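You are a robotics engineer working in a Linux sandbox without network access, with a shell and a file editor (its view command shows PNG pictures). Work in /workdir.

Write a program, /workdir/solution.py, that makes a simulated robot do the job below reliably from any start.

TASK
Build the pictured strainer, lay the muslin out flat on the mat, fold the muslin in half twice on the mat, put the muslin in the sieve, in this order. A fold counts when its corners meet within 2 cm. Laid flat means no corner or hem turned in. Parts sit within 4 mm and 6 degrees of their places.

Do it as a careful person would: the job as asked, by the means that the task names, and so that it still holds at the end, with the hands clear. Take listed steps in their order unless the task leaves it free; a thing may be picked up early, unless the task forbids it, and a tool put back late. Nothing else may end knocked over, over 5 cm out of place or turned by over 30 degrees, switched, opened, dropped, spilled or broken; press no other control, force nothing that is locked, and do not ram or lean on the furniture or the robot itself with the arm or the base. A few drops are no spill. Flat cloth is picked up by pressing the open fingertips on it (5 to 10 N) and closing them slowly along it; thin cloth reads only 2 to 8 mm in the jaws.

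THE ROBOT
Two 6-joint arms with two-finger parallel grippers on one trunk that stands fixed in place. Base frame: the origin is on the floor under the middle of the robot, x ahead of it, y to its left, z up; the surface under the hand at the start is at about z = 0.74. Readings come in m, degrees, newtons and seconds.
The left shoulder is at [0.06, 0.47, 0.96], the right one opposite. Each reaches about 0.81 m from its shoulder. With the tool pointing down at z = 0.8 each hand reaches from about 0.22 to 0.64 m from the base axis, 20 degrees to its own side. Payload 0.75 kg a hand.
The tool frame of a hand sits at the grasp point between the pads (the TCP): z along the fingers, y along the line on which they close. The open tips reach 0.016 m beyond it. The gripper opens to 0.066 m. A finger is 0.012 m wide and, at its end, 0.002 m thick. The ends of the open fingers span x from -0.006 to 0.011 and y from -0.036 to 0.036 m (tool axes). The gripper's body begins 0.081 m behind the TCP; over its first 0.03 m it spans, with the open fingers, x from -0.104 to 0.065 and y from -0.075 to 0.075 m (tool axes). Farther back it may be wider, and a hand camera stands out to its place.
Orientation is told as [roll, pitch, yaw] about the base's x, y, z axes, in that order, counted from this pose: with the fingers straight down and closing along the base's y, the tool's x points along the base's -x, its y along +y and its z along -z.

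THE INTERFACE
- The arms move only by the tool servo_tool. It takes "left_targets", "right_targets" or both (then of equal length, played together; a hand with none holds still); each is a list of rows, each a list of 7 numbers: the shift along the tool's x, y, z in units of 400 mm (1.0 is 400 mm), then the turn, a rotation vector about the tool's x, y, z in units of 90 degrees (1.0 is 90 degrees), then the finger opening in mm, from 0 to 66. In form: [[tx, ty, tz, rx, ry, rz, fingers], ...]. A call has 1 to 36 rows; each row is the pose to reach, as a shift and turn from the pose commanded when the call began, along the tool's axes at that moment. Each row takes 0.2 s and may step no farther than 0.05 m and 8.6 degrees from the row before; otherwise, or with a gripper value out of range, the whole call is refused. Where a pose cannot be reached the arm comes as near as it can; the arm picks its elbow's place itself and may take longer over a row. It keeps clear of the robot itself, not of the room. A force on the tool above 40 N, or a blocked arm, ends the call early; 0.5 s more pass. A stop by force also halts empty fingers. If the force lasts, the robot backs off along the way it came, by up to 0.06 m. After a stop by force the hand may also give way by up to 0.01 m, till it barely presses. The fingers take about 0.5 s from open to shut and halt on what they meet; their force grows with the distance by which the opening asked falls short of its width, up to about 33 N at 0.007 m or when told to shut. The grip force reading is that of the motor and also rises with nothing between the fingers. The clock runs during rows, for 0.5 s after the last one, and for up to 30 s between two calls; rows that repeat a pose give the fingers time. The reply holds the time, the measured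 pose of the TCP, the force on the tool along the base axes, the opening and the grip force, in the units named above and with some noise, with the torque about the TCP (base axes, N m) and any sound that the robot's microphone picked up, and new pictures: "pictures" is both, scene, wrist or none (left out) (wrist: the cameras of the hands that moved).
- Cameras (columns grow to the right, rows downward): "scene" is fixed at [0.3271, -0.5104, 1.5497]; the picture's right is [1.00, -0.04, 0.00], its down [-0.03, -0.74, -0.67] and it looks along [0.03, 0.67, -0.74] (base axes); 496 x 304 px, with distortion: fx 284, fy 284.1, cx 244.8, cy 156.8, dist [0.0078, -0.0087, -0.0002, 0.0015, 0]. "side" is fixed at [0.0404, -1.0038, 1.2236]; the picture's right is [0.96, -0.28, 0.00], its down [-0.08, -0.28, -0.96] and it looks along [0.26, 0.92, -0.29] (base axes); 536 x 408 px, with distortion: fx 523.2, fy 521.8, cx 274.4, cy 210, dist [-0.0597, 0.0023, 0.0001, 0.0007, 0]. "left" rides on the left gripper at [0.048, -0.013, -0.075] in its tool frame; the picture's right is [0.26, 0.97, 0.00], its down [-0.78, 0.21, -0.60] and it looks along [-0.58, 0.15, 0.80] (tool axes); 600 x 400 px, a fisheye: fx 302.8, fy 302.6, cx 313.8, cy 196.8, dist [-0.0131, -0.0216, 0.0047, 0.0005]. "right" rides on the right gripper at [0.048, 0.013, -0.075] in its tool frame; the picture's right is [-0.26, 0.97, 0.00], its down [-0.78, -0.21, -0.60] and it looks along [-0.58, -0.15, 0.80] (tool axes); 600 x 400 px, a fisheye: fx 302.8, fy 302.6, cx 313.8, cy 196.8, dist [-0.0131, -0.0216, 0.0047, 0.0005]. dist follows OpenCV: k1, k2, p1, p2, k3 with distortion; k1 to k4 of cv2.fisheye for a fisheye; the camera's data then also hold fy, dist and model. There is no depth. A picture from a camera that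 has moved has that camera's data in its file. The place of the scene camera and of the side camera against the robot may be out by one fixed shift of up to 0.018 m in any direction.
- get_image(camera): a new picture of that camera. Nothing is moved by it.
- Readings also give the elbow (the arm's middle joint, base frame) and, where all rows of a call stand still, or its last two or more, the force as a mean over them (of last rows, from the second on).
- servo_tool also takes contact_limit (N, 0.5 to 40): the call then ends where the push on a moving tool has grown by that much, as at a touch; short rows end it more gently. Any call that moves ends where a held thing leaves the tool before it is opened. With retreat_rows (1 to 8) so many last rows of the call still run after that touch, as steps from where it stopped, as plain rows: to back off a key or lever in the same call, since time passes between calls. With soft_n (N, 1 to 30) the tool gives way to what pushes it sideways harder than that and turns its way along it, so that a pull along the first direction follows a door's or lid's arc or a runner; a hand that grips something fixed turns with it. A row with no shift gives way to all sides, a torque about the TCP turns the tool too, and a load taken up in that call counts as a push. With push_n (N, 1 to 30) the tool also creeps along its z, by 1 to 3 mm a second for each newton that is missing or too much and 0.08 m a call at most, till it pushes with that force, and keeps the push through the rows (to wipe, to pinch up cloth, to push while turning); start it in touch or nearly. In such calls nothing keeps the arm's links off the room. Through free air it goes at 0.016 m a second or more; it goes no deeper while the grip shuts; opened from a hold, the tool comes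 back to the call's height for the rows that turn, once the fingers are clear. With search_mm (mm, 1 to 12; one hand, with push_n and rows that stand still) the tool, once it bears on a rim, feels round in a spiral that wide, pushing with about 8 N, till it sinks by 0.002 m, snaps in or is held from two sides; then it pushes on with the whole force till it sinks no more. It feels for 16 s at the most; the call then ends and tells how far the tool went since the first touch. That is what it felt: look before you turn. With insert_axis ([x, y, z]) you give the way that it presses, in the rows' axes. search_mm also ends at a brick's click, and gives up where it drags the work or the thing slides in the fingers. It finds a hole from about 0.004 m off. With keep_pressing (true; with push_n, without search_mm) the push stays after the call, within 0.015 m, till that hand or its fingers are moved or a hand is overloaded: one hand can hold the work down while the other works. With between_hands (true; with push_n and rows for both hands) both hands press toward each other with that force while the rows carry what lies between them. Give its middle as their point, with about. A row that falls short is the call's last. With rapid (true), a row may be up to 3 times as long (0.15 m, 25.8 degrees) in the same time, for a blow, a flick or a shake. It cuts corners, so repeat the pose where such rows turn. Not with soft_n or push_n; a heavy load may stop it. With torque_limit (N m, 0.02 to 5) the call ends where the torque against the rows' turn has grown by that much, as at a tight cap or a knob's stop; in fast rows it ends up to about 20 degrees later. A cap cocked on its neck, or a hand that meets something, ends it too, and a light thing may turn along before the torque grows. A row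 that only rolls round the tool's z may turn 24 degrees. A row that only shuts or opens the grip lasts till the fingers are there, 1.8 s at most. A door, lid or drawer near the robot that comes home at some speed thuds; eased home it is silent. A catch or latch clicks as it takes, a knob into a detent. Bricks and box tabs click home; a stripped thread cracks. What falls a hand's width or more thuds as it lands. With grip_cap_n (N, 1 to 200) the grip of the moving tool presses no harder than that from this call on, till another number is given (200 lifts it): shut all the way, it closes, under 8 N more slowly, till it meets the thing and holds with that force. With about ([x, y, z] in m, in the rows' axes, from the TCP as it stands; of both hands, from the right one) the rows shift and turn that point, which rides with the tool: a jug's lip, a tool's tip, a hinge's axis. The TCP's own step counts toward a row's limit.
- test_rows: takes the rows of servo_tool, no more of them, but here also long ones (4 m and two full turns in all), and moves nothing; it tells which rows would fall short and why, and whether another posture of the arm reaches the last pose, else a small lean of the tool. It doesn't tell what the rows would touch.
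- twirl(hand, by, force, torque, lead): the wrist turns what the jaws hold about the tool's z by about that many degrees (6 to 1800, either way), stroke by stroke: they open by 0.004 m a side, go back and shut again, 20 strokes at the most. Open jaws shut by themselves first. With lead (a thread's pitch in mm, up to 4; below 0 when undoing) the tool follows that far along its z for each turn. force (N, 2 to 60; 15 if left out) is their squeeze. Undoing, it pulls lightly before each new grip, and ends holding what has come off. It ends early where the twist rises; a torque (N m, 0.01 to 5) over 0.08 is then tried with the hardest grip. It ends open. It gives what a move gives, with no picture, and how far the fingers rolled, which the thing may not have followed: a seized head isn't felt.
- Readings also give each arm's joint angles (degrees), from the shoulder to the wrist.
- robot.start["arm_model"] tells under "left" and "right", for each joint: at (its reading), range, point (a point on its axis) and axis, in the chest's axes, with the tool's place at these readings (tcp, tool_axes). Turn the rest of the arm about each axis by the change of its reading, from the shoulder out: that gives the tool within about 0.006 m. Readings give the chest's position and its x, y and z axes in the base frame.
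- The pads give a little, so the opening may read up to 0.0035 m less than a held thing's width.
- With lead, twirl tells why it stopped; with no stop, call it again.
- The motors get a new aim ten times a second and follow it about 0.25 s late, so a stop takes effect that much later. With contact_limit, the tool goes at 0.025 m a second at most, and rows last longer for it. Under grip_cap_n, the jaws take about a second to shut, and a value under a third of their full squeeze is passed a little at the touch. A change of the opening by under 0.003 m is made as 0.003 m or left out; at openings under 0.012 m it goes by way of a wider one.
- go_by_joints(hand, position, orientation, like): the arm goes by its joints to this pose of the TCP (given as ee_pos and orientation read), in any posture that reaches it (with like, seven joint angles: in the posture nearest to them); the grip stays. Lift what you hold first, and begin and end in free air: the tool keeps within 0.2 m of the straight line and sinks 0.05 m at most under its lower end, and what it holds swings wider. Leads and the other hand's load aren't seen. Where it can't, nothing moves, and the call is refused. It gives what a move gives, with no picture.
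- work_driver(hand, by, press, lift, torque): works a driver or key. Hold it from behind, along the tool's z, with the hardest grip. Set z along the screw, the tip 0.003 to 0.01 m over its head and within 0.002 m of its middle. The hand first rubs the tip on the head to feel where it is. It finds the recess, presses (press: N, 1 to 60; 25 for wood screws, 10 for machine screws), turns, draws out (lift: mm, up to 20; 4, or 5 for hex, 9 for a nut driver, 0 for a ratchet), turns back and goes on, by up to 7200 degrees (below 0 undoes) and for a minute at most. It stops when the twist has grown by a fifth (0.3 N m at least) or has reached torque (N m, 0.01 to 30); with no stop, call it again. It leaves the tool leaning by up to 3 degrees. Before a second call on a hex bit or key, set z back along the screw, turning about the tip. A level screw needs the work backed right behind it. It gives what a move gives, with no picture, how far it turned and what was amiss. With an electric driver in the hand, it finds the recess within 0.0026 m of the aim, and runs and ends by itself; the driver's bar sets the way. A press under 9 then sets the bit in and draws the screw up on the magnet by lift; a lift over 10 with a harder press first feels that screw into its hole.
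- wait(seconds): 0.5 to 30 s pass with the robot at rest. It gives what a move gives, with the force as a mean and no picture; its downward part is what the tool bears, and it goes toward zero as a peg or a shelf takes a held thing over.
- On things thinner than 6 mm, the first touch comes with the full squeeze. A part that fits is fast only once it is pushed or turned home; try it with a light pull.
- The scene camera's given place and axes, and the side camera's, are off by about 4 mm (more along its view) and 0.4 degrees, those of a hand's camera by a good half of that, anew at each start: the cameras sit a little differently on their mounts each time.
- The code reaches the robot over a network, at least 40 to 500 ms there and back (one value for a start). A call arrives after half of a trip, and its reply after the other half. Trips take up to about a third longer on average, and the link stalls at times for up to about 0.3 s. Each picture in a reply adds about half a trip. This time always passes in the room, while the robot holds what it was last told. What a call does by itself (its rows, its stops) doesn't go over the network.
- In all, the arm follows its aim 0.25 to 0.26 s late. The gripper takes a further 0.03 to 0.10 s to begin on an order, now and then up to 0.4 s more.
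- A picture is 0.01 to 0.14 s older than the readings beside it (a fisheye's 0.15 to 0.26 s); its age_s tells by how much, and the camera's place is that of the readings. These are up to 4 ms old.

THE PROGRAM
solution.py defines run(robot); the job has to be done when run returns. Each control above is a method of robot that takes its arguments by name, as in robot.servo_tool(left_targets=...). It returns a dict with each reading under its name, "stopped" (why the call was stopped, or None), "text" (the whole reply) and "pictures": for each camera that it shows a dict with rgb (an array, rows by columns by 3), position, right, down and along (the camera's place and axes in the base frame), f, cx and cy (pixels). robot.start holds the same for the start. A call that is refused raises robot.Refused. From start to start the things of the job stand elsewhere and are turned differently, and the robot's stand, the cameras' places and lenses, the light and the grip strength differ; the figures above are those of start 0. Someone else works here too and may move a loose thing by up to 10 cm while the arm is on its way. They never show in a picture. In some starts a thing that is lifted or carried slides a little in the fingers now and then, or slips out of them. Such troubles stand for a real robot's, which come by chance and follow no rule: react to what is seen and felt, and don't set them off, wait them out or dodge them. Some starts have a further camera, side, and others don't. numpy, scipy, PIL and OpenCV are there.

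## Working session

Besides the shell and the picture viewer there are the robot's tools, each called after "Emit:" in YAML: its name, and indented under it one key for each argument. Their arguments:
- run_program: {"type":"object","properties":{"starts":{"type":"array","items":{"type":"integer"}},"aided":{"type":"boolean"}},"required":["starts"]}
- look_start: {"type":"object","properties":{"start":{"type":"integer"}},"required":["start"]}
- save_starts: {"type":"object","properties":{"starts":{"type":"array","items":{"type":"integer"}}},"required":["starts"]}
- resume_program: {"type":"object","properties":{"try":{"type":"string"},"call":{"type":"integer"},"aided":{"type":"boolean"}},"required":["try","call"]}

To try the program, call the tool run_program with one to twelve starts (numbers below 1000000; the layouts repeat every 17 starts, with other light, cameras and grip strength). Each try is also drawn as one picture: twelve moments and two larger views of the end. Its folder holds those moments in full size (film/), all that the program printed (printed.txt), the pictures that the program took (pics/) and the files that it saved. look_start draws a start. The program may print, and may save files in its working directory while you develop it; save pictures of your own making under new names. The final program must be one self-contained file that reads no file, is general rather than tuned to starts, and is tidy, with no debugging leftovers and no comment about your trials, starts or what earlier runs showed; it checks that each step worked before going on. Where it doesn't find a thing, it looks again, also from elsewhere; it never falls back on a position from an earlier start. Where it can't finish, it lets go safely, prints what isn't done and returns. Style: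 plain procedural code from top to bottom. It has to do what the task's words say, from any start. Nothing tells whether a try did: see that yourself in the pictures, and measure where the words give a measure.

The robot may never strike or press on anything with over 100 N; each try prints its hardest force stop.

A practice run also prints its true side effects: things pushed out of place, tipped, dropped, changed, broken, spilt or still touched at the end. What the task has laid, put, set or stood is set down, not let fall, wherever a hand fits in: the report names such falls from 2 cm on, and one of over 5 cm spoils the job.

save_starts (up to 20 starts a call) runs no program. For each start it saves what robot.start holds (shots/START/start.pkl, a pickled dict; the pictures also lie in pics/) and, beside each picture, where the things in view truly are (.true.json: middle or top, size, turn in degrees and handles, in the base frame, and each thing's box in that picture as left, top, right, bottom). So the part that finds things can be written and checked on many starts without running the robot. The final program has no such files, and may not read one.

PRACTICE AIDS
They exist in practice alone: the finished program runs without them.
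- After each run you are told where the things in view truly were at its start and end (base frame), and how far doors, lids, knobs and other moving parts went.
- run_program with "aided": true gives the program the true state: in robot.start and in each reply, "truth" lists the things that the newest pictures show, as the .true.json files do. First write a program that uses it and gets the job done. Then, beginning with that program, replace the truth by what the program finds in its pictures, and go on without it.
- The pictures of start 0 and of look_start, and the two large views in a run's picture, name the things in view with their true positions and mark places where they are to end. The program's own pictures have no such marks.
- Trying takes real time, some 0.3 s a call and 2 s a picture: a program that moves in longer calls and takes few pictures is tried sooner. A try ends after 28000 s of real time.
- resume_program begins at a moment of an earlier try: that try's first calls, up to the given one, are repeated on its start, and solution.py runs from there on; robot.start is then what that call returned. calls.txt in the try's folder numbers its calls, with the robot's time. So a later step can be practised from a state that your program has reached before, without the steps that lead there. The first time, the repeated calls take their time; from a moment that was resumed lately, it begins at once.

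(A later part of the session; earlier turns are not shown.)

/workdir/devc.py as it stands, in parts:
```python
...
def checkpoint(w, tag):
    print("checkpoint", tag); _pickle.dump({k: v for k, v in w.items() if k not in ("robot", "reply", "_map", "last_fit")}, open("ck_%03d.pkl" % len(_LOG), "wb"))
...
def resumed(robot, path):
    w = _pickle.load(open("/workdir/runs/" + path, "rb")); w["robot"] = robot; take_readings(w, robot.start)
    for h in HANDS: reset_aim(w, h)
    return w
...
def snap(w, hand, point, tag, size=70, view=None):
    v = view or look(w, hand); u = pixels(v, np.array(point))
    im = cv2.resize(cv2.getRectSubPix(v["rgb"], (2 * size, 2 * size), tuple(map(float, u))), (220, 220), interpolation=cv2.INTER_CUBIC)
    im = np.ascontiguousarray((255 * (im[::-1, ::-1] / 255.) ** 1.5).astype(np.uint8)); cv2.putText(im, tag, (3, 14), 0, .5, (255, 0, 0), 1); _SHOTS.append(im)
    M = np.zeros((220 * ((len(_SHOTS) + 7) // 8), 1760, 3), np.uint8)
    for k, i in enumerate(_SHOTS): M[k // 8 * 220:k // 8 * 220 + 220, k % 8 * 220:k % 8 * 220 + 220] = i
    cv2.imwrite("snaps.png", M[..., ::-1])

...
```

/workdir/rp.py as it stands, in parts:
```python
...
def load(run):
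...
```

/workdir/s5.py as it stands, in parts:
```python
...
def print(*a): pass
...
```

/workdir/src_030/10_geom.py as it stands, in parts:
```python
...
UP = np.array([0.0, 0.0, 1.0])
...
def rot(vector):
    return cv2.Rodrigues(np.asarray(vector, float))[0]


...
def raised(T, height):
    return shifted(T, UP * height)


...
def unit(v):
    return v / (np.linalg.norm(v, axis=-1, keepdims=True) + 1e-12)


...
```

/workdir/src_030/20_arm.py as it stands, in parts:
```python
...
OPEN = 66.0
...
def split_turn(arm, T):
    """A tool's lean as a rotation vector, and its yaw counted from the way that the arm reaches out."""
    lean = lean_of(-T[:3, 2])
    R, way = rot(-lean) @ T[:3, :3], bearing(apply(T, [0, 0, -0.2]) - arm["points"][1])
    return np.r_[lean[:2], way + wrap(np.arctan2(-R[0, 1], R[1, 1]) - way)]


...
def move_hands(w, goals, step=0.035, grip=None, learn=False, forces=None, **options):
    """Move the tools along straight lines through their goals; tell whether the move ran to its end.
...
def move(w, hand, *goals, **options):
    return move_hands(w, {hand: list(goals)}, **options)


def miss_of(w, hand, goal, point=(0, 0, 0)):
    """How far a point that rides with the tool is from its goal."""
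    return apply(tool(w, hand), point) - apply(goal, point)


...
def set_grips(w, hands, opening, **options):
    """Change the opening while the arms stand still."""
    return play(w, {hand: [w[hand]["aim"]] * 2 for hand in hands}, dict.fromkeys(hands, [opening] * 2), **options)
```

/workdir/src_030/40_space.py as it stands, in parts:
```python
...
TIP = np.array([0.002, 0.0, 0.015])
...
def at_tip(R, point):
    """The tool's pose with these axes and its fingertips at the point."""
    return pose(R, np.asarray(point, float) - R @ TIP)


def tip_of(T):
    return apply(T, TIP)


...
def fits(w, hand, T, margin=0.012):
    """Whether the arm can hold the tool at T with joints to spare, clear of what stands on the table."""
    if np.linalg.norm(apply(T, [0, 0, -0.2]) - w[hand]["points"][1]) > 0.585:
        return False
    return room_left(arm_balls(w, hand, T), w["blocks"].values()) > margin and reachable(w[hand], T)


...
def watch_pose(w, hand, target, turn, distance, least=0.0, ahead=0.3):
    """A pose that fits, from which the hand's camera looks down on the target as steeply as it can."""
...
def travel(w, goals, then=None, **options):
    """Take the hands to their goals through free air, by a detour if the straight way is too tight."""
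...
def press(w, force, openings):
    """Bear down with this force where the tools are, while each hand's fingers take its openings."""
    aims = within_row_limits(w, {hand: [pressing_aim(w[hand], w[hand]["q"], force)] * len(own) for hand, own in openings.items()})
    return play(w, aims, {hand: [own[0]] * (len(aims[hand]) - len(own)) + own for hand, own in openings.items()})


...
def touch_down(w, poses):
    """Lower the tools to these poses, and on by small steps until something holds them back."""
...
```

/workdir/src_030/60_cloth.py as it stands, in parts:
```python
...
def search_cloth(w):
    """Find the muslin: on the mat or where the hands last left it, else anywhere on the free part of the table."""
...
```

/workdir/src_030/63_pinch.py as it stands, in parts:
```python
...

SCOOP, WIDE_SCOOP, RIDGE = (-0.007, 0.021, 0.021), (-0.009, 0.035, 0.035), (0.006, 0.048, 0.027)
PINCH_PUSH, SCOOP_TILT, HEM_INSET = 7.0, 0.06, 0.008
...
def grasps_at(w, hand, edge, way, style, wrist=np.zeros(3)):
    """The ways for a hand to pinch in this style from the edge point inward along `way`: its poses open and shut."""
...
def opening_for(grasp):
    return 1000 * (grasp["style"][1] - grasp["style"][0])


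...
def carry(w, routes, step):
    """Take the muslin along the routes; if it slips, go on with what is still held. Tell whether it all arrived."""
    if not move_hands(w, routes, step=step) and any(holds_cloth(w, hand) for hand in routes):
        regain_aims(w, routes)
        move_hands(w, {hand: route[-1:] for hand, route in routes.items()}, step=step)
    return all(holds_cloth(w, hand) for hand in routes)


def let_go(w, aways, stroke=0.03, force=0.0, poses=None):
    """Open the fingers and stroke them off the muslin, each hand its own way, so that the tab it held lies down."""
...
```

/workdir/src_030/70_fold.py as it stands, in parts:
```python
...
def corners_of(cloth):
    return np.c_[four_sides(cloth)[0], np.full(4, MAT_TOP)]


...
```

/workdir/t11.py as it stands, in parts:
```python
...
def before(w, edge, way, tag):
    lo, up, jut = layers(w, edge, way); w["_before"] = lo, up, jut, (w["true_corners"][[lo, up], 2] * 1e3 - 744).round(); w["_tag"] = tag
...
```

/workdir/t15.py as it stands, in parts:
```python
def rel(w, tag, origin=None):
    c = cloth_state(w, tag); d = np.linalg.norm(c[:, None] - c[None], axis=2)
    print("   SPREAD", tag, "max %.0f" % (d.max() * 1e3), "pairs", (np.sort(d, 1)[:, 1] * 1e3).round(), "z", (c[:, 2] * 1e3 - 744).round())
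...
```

```bash
cd /workdir; grep -v "  cloth stage\|down (\|observe" runs/032_start5/log.txt | sed -n '8,60p' | cut -c1-230
```

```text
[  9 182.5] lifted [0.0026, 0.0016]
[  9 182.5]   cloth pinched [[0.334, -0.145, 0.745], [0.292, 0.085, 0.745], [0.464, 0.143, 0.749], [0.533, -0.087, 0.745]] 0.81 0.781 [0.234 0.182 0.24  0.207]
[ 10 186.0]   cloth hanging [[0.564, -0.062, 0.76], [0.505, 0.155, 0.781], [0.509, 0.172, 0.776], [0.567, -0.055, 0.771]] 0.1 0.885 [0.226 0.018 0.234 0.013]
[ 11 190.6]   cloth down [[0.479, -0.09, 0.745], [0.408, 0.137, 0.745], [0.408, 0.145, 0.75], [0.471, -0.084, 0.746]] 0.45 0.763 [0.238 0.009 0.238 0.01 ]
[ 13 199.0] stroked ('left', array([ 0.4594, -0.0002, -1.6501]), array([ 0.2, -1.6, -0.7])) ('right', array([ 0.9869, -1.4351, -1.3478]), array([ 0. , -0.1, -1. ]))
[ 16 210.2] seen 0.494 0.0062 [0.2427 0.1217 0.245  0.1108] gaps [62. 61. 59. 67.] 0
[ 16 210.2]   cloth seen [[0.479, -0.09, 0.745], [0.408, 0.137, 0.745], [0.408, 0.145, 0.749], [0.471, -0.084, 0.746]] 0.48 0.763 [0.238 0.009 0.238 0.01 ]
[ 16 210.2]   cloth fold1 [[0.479, -0.09, 0.745], [0.408, 0.137, 0.745], [0.408, 0.145, 0.749], [0.471, -0.084, 0.746]] 0.48 0.763 [0.238 0.009 0.238 0.01 ]
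[ 16 210.2]    SPREAD fold1 max 246 pairs [10.  9.  9. 10.]
[ 16 210.2] checkpoint strip
[ 16 210.2] centre 6 left [  2. -10.  14.] [ 0.9609 -0.2769  0.    ] [-0.9706 -0.2407  0.    ] [ 0.346  -0.0021  0.744 ] swing 60.0
[ 20 225.2] pressed left (0.001, 0.053, 0.027) [-1.0538 -1.0936  0.3274] [ 1.  -1.4  3.3] [  2. -10.  14.]
[ 21 233.4] shut left 0.0051 [-0.1088 -0.5808  0.1267] [ 1.2 -1.9  6.5]
[ 22 235.6] lifted [0.0019]
[ 22 235.6]   cloth pinched [[0.462, -0.093, 0.745], [0.387, 0.128, 0.757], [0.375, 0.125, 0.758], [0.447, -0.077, 0.746]] 0.41 0.79 [0.234 0.012 0.215 0.022]
[ 24 240.1]    SPREAD stage 0 max 212 pairs [24. 13. 13. 24.] from tip [[97.0, -87.0, -60.0], [32.0, 115.0, -49.0], [20.0, 110.0, -48.0], [83.0, -67.0, -58.0]]
[ 26 243.0]    SPREAD stage 1 max 95 pairs [33. 17. 17. 33.] from tip [[18.0, -44.0, -132.0], [1.0, 36.0, -131.0], [5.0, 49.0, -121.0], [13.0, -13.0, -122.0]]
[ 28 246.2]    SPREAD stage 2 max 70 pairs [41. 17. 17. 41.] from tip [[-21.0, -27.0, -155.0], [-27.0, 22.0, -134.0], [-25.0, 37.0, -126.0], [1.0, -9.0, -125.0]]
[ 30 249.3]    SPREAD stage 3 max 67 pairs [40. 13. 13. 40.] from tip [[-11.0, -40.0, -150.0], [-39.0, 2.0, -132.0], [-44.0, 13.0, -127.0], [7.0, -15.0, -124.0]]
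[ 32 252.0]    SPREAD stage 4 max 63 pairs [38. 11. 11. 38.] from tip [[-23.0, -39.0, -133.0], [-45.0, 7.0, -131.0], [-49.0, 16.0, -126.0], [6.0, -15.0, -125.0]]
[ 34 256.0]    SPREAD stage 5 max 58 pairs [45. 14. 14. 42.] from tip [[-143.0, -1.0, -39.0], [-124.0, 39.0, -30.0], [-118.0, 51.0, -33.0], [-99.0, 5.0, -35.0]]
[ 36 258.7]    SPREAD stage 6 max 60 pairs [32. 14. 14. 32.] from tip [[-142.0, -4.0, -9.0], [-129.0, 41.0, 7.0], [-125.0, 53.0, 2.0], [-115.0, 13.0, -4.0]]
[ 39 262.2] stroked ('left', array([-1.0829,  0.2029, -0.1056]), array([ 0.3, -0.1, -0.1]))
[ 41 272.4] seen 0.255 0.0158 [0.103  0.1312 0.118  0.1454] gaps [102. 104.  92.  90.] 0
[ 41 272.4]   cloth seen [[0.323, -0.016, 0.745], [0.334, 0.03, 0.759], [0.339, 0.043, 0.753], [0.349, 0.001, 0.75]] 0.26 0.778 [0.049 0.015 0.043 0.031]
[ 41 272.4]   cloth fold2 [[0.323, -0.016, 0.745], [0.334, 0.03, 0.759], [0.339, 0.043, 0.753], [0.349, 0.001, 0.75]] 0.26 0.778 [0.049 0.015 0.043 0.031]
[ 41 272.4]    SPREAD fold2 max 62 pairs [31. 15. 15. 31.]
[ 41 272.4] checkpoint quarter
```

View /workdir/runs/032_start5/snaps.png

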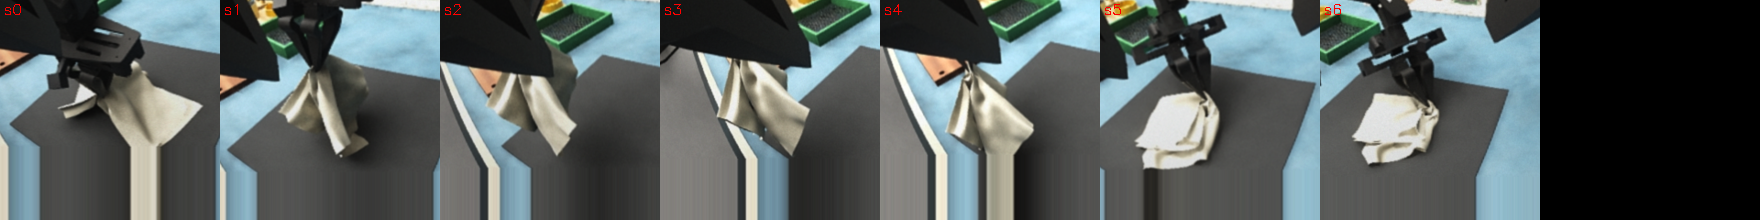

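```bash
cd /workdir; cat > t20.py <<'EOF'

def both_shot(w, tag, p):
    rel(w, tag); snap(w, "right", p, tag, 100)
def gather(w, hand, g, push, lift):
    o = opening_for(g)
    if push:
        touch_down(w, {hand: g["pose"]}); press(w, push, {hand: [o]})
    move_hands(w, {hand: [raised(g["pose"], miss_of(w, hand, g["pose"], TIP)[2])] * 6}, grip={hand: [*np.linspace(o, 13., 6), 0., 0., 0.]}, forces={hand: -push * UP})
    shut = w[hand]["opening"]; move(w, hand, raised(g["pose"], lift), step=.012, grip=0.); print("gathered", shut, w[hand]["opening"])
def centre_lay(w, hand, R, spot, trail, end, lean=.6):
    axis = np.cross(UP, trail); lean_at = lambda s: rot(axis * lean * s) @ R
    stages = [(spot + UP * .12, 0.), (end - .17 * trail + UP * .135, 1.), (end - .13 * trail + UP * .098, 1.), (end - .045 * trail + UP * .04, 1.), (end + UP * .008, 1.)]
    route = [at_tip(lean_at(s), p) for p, s in stages]; print("fits", [fits(w, hand, T, .003) for T in route]); return route
def run(robot):
    w = resumed(robot, "032_start5/ck_016.pkl"); hand = "left"
    cloth = search_cloth(w); corners = corners_of(cloth); cs = w["closed_side"]
    a, b = sorted(corners, key=lambda p: p @ cs)[2:]; al = unit(b - a); al *= np.sign(al[1]); cs = np.cross(UP, al) * np.sign(np.cross(UP, al) @ cs)
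    mid = corners.mean(0); style = (.001, .057, .029); c0 = (a + b) / 2
    G = lambda inset: min(grasps_at(w, hand, c0 - inset * cs - style[2] * al, al, style), key=lambda g: g["cost"])
    eye = watch_pose(w, "right", mid + UP * .03, -1.2, .33, .9)
    g = G(.006); print(np.degrees(split_turn(w[hand], g["pose"])).round(), c0, mid)
    travel(w, {hand: raised(g["pose"], .08), "right": eye}, {hand: [raised(g["pose"], .014)], "right": [eye]}, grip={hand: [56.], "right": [OPEN]}, learn=True)
    for inset, nxt in ((.006, .032), (.032, .058), (.058, None)):
        g = G(inset); gather(w, hand, g, 6., .045); both_shot(w, "up %d" % (inset * 1e3), mid + UP * .02)
        if nxt:
            move(w, hand, raised(g["pose"], .035), step=.012); set_grips(w, [hand], 56.)
            move(w, hand, raised(G(nxt)["pose"], .035), raised(G(nxt)["pose"], .014), step=.014, grip=56.); both_shot(w, "over", mid + UP * .02)
    checkpoint(w, "held")
    route = centre_lay(w, hand, g["pose"][:3, :3], tip_of(g["pose"]), al, mid + .06 * al)
    for k, T in enumerate(route):
        carry(w, {hand: [T]}, .018); both_shot(w, "s%d" % k, tip_of(T) * [1, 1, .5] + UP * .372)
    let_go(w, {hand: al}, .024); both_shot(w, "done", mid)
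    cloth = search_cloth(w); rel(w, "fold2"); checkpoint(w, "quarter")
EOF
./mk t15.py t16.py t20.py; rm -f lock/*
```

```text
(no output)
```

Emit:
resume_program:
  try: "032_start5"
  call: 65
  aided: true

```text
start 5: the program ran to its end; ended at 302 s after 42 calls; force stops 0; side effects: none; picture: runs/038_start5/film.png
truly, at the start (base frame, m): strainer base middle [0.332, 0.385, 0.748], turned -89.0 degrees; drip dish middle [0.584, 0.542, 0.76], turned -94.0 degrees; catch can middle [0.504, 0.583, 0.774], turned -94.0 degrees; strainer post middle [0.528, 0.697, 0.81], turned -94.0 degrees; strainer post middle [0.525, 0.652, 0.81], turned -94.0 degrees; strainer post middle [0.588, 0.692, 0.81], turned -94.0 degrees; strainer post middle [0.585, 0.647, 0.81], turned -94.0 degrees; tin hopper middle [0.314, 0.655, 0.784], turned -90.0 degrees; sieve middle [0.532, 0.363, 0.757], turned -87.0 degrees; muslin middle [0.555, -0.253, 0.754], its own corners [[0.544, -0.183, 0.741], [0.49, -0.228, 0.741], [0.584, -0.291, 0.767], [0.629, -0.221, 0.741]], 22% lying open; mat top [0.396, 0.011, 0.744], turned -77.0 degrees; sieve top [0.532, 0.363, 0.744], turned -87.0 degrees; mat middle [0.396, 0.011, 0.742], turned -77.0 degrees; hopper board middle [0.314, 0.655, 0.772], turned -90.0 degrees; yellow t-shirt middle [0.542, 0.881, 0.773], its own corners (two of the hem, then the upper outer ends) [[0.557, 0.925, 0.741], [0.562, 0.87, 0.741], [0.561, 0.782, 0.741], [0.491, 0.926, 0.741]], the middle of its top edge [0.54, 0.851, 0.797], 19% lying open
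truly, at the end (base frame, m): strainer base middle [0.332, 0.385, 0.748], turned -89.0 degrees; drip dish middle [0.584, 0.542, 0.76], turned -94.0 degrees; catch can middle [0.504, 0.583, 0.774], turned -94.0 degrees; strainer post middle [0.528, 0.697, 0.81], turned -94.0 degrees; strainer post middle [0.525, 0.652, 0.81], turned -94.0 degrees; strainer post middle [0.588, 0.692, 0.81], turned -94.0 degrees; strainer post middle [0.585, 0.647, 0.81], turned -94.0 degrees; tin hopper middle [0.314, 0.655, 0.784], turned -90.0 degrees; sieve middle [0.532, 0.363, 0.757], turned -87.0 degrees; muslin middle [0.365, 0.064, 0.755], its own corners [[0.432, 0.022, 0.748], [0.417, 0.004, 0.745], [0.423, 0.022, 0.745], [0.414, 0.036, 0.75]], 22% lying open; mat top [0.396, 0.011, 0.744], turned -77.0 degrees; sieve top [0.532, 0.363, 0.744], turned -87.0 degrees; mat middle [0.396, 0.011, 0.742], turned -77.0 degrees
wall 492 cpu 2 [ 42 301.1] checkpoint quarter
```

```bash
cd /workdir; grep -v "  cloth \(pre\|up\|s[0-9]\|over\)\|down (\|observe" runs/038_start5/log.txt | cut -c1-200
```

```text
[  3 214.1] seen 0.494 0.0039 [0.245  0.1217 0.2465 0.1096] gaps [63. 61. 60. 67.] 0
[  3 214.1]   cloth seen [[0.479, -0.09, 0.745], [0.408, 0.137, 0.745], [0.408, 0.145, 0.749], [0.471, -0.084, 0.746]] 0.48 0.763 [0.238 0.009 0.238 0.01 ]
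[  3 214.1] [ 0. -0. 14.] [ 0.3352 -0.0051  0.744 ] [0.3907 0.011  0.744 ]
[  8 236.1] gathered 0.0019 0.0019
[  8 236.1]    SPREAD up 6 max 222 pairs [18.  7.  7. 18.] z [ 1.  4. 10.  2.]
[ 12 242.2]    SPREAD over max 222 pairs [17.  5.  5. 17.] z [1. 5. 9. 2.]
[ 17 252.9] gathered 0.0022 0.0022
[ 17 252.9]    SPREAD up 32 max 167 pairs [23. 10. 10. 23.] z [1. 7. 7. 2.]
[ 21 259.0]    SPREAD over max 167 pairs [21.  4.  4. 21.] z [ 2.  9. 11.  2.]
[ 26 273.9] gathered 0.0048 0.0045
[ 26 273.9]    SPREAD up 58 max 105 pairs [25. 17. 17. 25.] z [1. 8. 3. 8.]
[ 27 273.9] checkpoint held
[ 27 273.9] fits [True, True, True, True, True]
[ 28 276.8]    SPREAD s0 max 42 pairs [26. 19. 19. 26.] z [55. 43. 61. 76.]
[ 30 279.9]    SPREAD s1 max 42 pairs [27. 16. 16. 27.] z [72. 55. 71. 92.]
[ 32 282.5]    SPREAD s2 max 43 pairs [27. 16. 16. 27.] z [39. 22. 38. 59.]
[ 34 285.6]    SPREAD s3 max 35 pairs [22. 22. 22. 22.] z [14.  2.  0. 20.]
[ 36 288.5]    SPREAD s4 max 34 pairs [13. 24. 13. 14.] z [4. 1. 1. 5.]
[ 39 292.4] stroked ('left', array([ 1.0308, -2.422 ,  3.2087]), array([ 0.6,  0.4, -0.6]))
[ 40 294.3]   cloth done [[0.432, 0.022, 0.748], [0.417, 0.004, 0.745], [0.423, 0.022, 0.745], [0.414, 0.036, 0.75]] 0.22 0.78 [0.024 0.019 0.017 0.023]
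[ 40 294.3]    SPREAD done max 33 pairs [ 9. 19.  9. 17.] z [4. 1. 1. 6.]
[ 42 301.1] seen 0.215 0.0101 [0.0894 0.1133 0.1231 0.1239] gaps [ 99. 102. 101.  86.] 0
[ 42 301.1]   cloth seen [[0.432, 0.022, 0.748], [0.417, 0.004, 0.745], [0.423, 0.022, 0.745], [0.414, 0.036, 0.75]] 0.22 0.78 [0.024 0.019 0.017 0.023]
[ 42 301.1]   cloth fold2 [[0.432, 0.022, 0.748], [0.417, 0.004, 0.745], [0.423, 0.022, 0.745], [0.414, 0.036, 0.75]] 0.22 0.78 [0.024 0.019 0.017 0.023]
[ 42 301.1]    SPREAD fold2 max 33 pairs [ 9. 19.  9. 17.] z [4. 1. 1. 6.]
[ 42 301.1] checkpoint quarter
```

View /workdir/runs/038_start5/snaps.png

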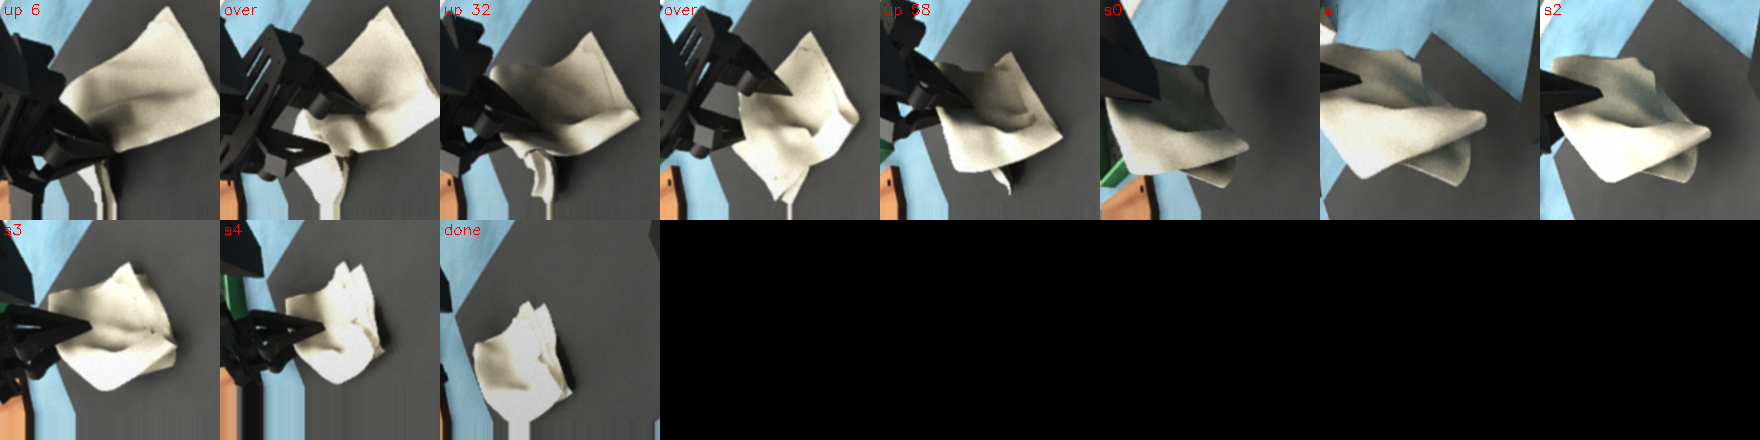

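```bash
cd /workdir; cat > s11.py <<'EOF'
"""corner scoops on nearly flat cloth: height of the nearest own corner over the fingertip after the lift"""
import sys,re,ast,glob,pickle,numpy as np
n=0
for d in [d for a in sys.argv[1:] for d in sorted(glob.glob('runs/'+a))]:
    L=open(d+'/log.txt').read().split('\n'); st,log=pickle.load(open(d+'/log.pkl','rb')); share=0; styles={}; before=None
    for i,l in enumerate(L):
        t=l.split('] ',1)[-1]
        if t.startswith('seen '): share=float(t.split()[1]); m=re.search(r'(\[\[.*\]\])',L[i+1]); before=np.array(ast.literal_eval(m[1])) if m else None
        if t.startswith('pressed '): styles[t.split()[1]]=t[t.index('('):t.index(')')+1]
        if t.startswith('lifted [') and share>.85 and before is not None:
            k=int(l[1:4]); r=log[k-1][2]; tr=[x for x in r.get('truth',[]) if x['name']=='muslin']
            if not tr: styles={}; continue
            c=np.array(tr[0]['own_corners'])
            for h,s in styles.items():
                if not s.startswith('(-'): continue
                p=np.array(r[h+'_ee_pos']); j=np.linalg.norm(c-p,axis=1).argmin(); 
                if np.linalg.norm(c[j]-p)<.045: print(d[5:],h[0],s,'open %.1f'%(r[h+'_opening']*1e3),'z0 %2.0f'%(before[j,2]*1e3-744),'z %2.0f'%(c[j,2]*1e3-770),'lat %2.0f'%(np.linalg.norm((c[j]-p)[:2])*1e3),end=' | ' if n%2==0 else '\n'); n+=1
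            styles={}
EOF
python3 s11.py "023_*" "02[6-9]_*" | sed 's/_start/_/g; s/(-0.007, 0.021, 0.021)/S/g; s/(-0.009, 0.035, 0.035)/W/g' | head -70; python3 - <<'EOF'
import glob,json,pickle
for k in range(17):
    j=json.load(open(glob.glob(f'/workdir/shots/{k}/pics/*scene.true.json')[0])); j=j if isinstance(j,list) else j.get('things',j)
    m=[t for t in j if t['name']=='mat' and 'centre' in t][0]; b=[t for t in j if t['name']=='strainer base'][0]
    print(k,m['centre'][:2],round((m['yaw']+45)%90-45),b['centre'][:2],round(b['yaw']),round(b['centre'][1]-m['centre'][1],3),end=' ;  ' if k%2==0 else '\n')
EOF
```

```text
029_17 r S open 0.0 z0  1 z -25 lat 13 | 029_17 l S open 1.6 z0  4 z 12 lat  4
029_17 r W open 1.6 z0  1 z -9 lat  2 | 029_17 l S open 1.6 z0  7 z 16 lat  5
029_17 r S open 1.6 z0 15 z 14 lat 21 | 029_17 l S open 2.0 z0 11 z 14 lat 10
029_17 r S open 2.0 z0  9 z 13 lat  4 | 029_17 l S open 2.0 z0  7 z 13 lat  6
029_17 r S open 1.2 z0 11 z 12 lat  9 | 029_17 l S open 2.0 z0  0 z  3 lat 14
029_17 r S open 1.6 z0  8 z 10 lat  8 | 029_18 l W open 1.8 z0  4 z 10 lat 13
029_18 r W open 1.8 z0  1 z  1 lat  4 | 029_18 l S open 1.8 z0  7 z  1 lat 24
029_18 r S open 1.4 z0  6 z 10 lat  9 | 029_18 l S open 1.8 z0  1 z  0 lat 10
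029_18 r S open 1.8 z0  1 z  2 lat  7 | 029_18 l W open 1.8 z0  1 z  9 lat  8
029_18 r W open 1.8 z0  7 z 26 lat 19 | 029_18 l S open 1.8 z0 13 z -1 lat  8
029_18 r S open 0.3 z0  3 z  1 lat  7 | 029_18 r W open 1.4 z0  3 z 11 lat  6
029_18 l S open 1.4 z0 13 z 13 lat 11 | 029_18 r S open 1.8 z0  8 z  8 lat  3
029_19 r S open 1.5 z0  1 z  5 lat  8 | 029_19 l S open 1.5 z0  3 z 10 lat  2
029_20 r S open 0.9 z0  6 z  7 lat  5 | 029_20 l S open 1.5 z0  6 z 11 lat  3
029_20 l S open 1.4 z0  1 z 10 lat  7 | 029_20 r S open 1.5 z0  3 z 23 lat  4
029_20 l S open 1.8 z0  8 z 11 lat 10 | 029_20 r S open 1.6 z0  1 z -1 lat  8
029_21 r S open 1.0 z0  5 z  7 lat 12 | 029_21 l S open 1.9 z0  1 z -2 lat 15
029_21 l S open 1.6 z0  1 z -11 lat 22 | 029_21 r S open 0.0 z0  7 z -20 lat 16
029_21 r W open 0.8 z0  7 z  0 lat  4 | 029_21 l S open 1.8 z0  9 z 15 lat  6
029_21 r S open 0.0 z0  4 z -22 lat 22 | 029_21 l S open 1.4 z0  1 z  9 lat 12
029_21 r W open 1.6 z0 11 z  8 lat  4 | 029_21 l S open 1.4 z0  1 z  4 lat 19
029_21 r S open 1.0 z0 10 z 12 lat  4 | 029_21 l S open 1.3 z0  1 z  3 lat  7
029_21 r S open 0.0 z0 12 z -21 lat  5 | 029_21 r W open 1.0 z0 12 z  1 lat  3
029_21 l S open 1.6 z0  2 z  8 lat 27 | 029_21 l S open 1.9 z0  4 z  9 lat  5
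029_21 r S open 1.8 z0  9 z -7 lat  9 | 029_21 l S open 1.6 z0  4 z  4 lat 30
029_21 l S open 1.8 z0  7 z  9 lat  4 | 029_21 r S open 1.8 z0  8 z -7 lat  7
029_21 l S open 1.8 z0  6 z  2 lat 35 | 029_21 l S open 1.9 z0 11 z 10 lat 10
029_21 r W open 1.9 z0  5 z -3 lat 19 | 029_22 r S open 1.0 z0  3 z  3 lat  6
029_22 l S open 1.7 z0  1 z 10 lat 12 | 029_22 l S open 0.0 z0 19 z -24 lat  9
029_22 r S open 1.4 z0 13 z 10 lat  8 | 029_22 l W open 1.4 z0 19 z  9 lat  5
029_22 l S open 2.0 z0 -1 z 10 lat 21 | 029_22 r S open 1.7 z0 14 z  3 lat 10
029_22 l S open 1.7 z0  1 z 13 lat 13 | 029_22 r S open 1.7 z0 11 z 12 lat  9
029_22 l S open 1.7 z0  4 z  2 lat 11 | 029_22 r S open 1.7 z0  4 z  8 lat  4
029_22 l S open 0.0 z0  4 z -23 lat  9 | 029_22 l W open 0.0 z0  4 z -23 lat 14
029_22 l S open 2.7 z0  1 z  2 lat  5 | 029_22 r S open 1.4 z0  3 z  6 lat  4
029_23 r S open 1.7 z0 12 z 21 lat 10 | 029_23 l W open 1.7 z0  1 z  1 lat 16
029_23 l S open 1.7 z0 15 z  5 lat 14 | 029_23 r W open 1.7 z0 13 z  8 lat  1
029_23 l S open 0.0 z0 15 z -17 lat  3 | 029_23 r S open 1.7 z0  1 z -1 lat  5
029_23 l W open 0.9 z0 15 z 14 lat  8 | 029_23 l S open 0.9 z0  9 z 11 lat  9
029_23 r S open 1.7 z0  6 z  9 lat  5 | 029_24 r S open 1.7 z0  1 z -12 lat 27
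029_24 l S open 2.0 z0 10 z  1 lat 12 | 029_24 l S open 1.8 z0  7 z  8 lat 11
029_24 r S open 1.2 z0  1 z  5 lat 12 | 029_24 l S open 1.8 z0  4 z  7 lat  7
029_24 r S open 0.0 z0  9 z -13 lat 20 | 029_24 r W open 0.0 z0  9 z -3 lat 20
029_24 r S open 1.3 z0  7 z 19 lat  9 | 029_24 l W open 2.0 z0  2 z  5 lat  7
029_24 l S open 1.6 z0  1 z  9 lat  5 | 029_24 r S open 1.8 z0  4 z 11 lat 10
029_24 l S open 1.6 z0  5 z  9 lat 11 | 029_24 r W open 1.6 z0  6 z  4 lat 16
029_25 r S open 1.7 z0  9 z 14 lat  5 | 029_25 l S open 1.9 z0  1 z  0 lat 11
029_25 l S open 1.5 z0 20 z -1 lat  5 | 029_25 r S open 1.9 z0  1 z  7 lat  4
029_25 l S open 1.4 z0  5 z  8 lat  2 | 029_25 r S open 1.5 z0  1 z -2 lat  5
029_25 l S open 0.2 z0  0 z  4 lat 17 | 029_25 r S open 1.7 z0  4 z  5 lat  3
029_25 l W open 1.7 z0  0 z 11 lat 14 | 029_26 l S open 2.1 z0  9 z  8 lat 12
029_26 r S open 1.3 z0  6 z 10 lat 10 | 029_26 l S open 1.5 z0  5 z  8 lat  4
029_26 r S open 1.5 z0 13 z  3 lat 13 | 029_26 l S open 1.9 z0  6 z  8 lat 15
029_26 r S open 0.0 z0  1 z -25 lat 11 | 029_26 r W open 0.8 z0  1 z -2 lat  8
029_26 l S open 1.7 z0 19 z 17 lat  1 | 029_26 r S open 2.1 z0 16 z  9 lat 17
029_27 r S open 1.4 z0  1 z  7 lat  9 | 029_27 l S open 0.5 z0  1 z  8 lat  2
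029_27 l W open 1.8 z0  1 z 12 lat  6 | 029_27 l S open 1.4 z0  1 z -1 lat  9
029_27 r S open 1.6 z0  5 z -3 lat  9 | 029_27 r S open 1.4 z0  1 z 10 lat  5
029_27 l W open 2.3 z0  1 z 10 lat  6 | 029_27 l S open 1.6 z0  6 z 13 lat 14
029_27 r S open 1.6 z0  8 z  7 lat 20 | 029_27 r S open 1.8 z0  5 z 24 lat 13
029_27 l S open 1.6 z0  2 z  2 lat  5 | 029_27 r S open 1.2 z0  7 z -3 lat  7
029_27 l S open 1.6 z0  4 z 10 lat  3 | 029_27 r S open 1.8 z0  7 z  2 lat  7
029_27 l S open 1.6 z0  8 z 11 lat 10 | 029_27 r S open 1.4 z0  6 z  9 lat  8
029_27 l S open 1.6 z0  1 z  7 lat  3 | 029_27 r S open 1.8 z0  1 z -2 lat 14
029_28 r S open 1.4 z0  1 z  0 lat  8 | 029_28 l S open 1.7 z0  3 z -4 lat  7
029_28 l S open 1.9 z0  1 z -5 lat  7 | 029_28 r S open 1.0 z0  4 z  2 lat  7
029_28 l S open 1.4 z0  2 z -9 lat 15 | 029_28 r S open 1.9 z0 -1 z 10 lat  4
029_28 l S open 1.9 z0 -1 z -7 lat  9 | 029_28 r S open 1.0 z0  8 z  4 lat  4
0 [0.409, 0.009] 16 [0.333, 0.348] -89 0.339 ;  1 [0.404, 0.049] 3 [0.338, 0.353] -87 0.304
2 [0.41, 0.046] -19 [0.298, 0.404] -93 0.358 ;  3 [0.428, 0.028] -7 [0.322, 0.379] -101 0.351
4 [0.417, 0.051] -11 [0.309, 0.37] -89 0.319 ;  5 [0.396, 0.011] 13 [0.332, 0.385] -89 0.374
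6 [0.397, 0.057] 1 [0.317, 0.357] -92 0.3 ;  7 [0.42, 0.081] 2 [0.304, 0.397] -94 0.316
8 [0.381, 0.051] 7 [0.311, 0.392] -99 0.341 ;  9 [0.424, 0.059] -7 [0.334, 0.371] -91 0.312
10 [0.388, 0.019] -11 [0.316, 0.353] -96 0.334 ;  11 [0.423, 0.035] 2 [0.317, 0.344] -87 0.309
12 [0.439, 0.06] 20 [0.32, 0.392] -89 0.332 ;  13 [0.403, 0.031] -8 [0.315, 0.342] -91 0.311
14 [0.408, 0.027] 21 [0.327, 0.362] -87 0.335 ;  15 [0.409, 0.026] 7 [0.298, 0.375] -90 0.349
16 [0.433, 0.051] -7 [0.327, 0.392] -84 0.341 ;  
```

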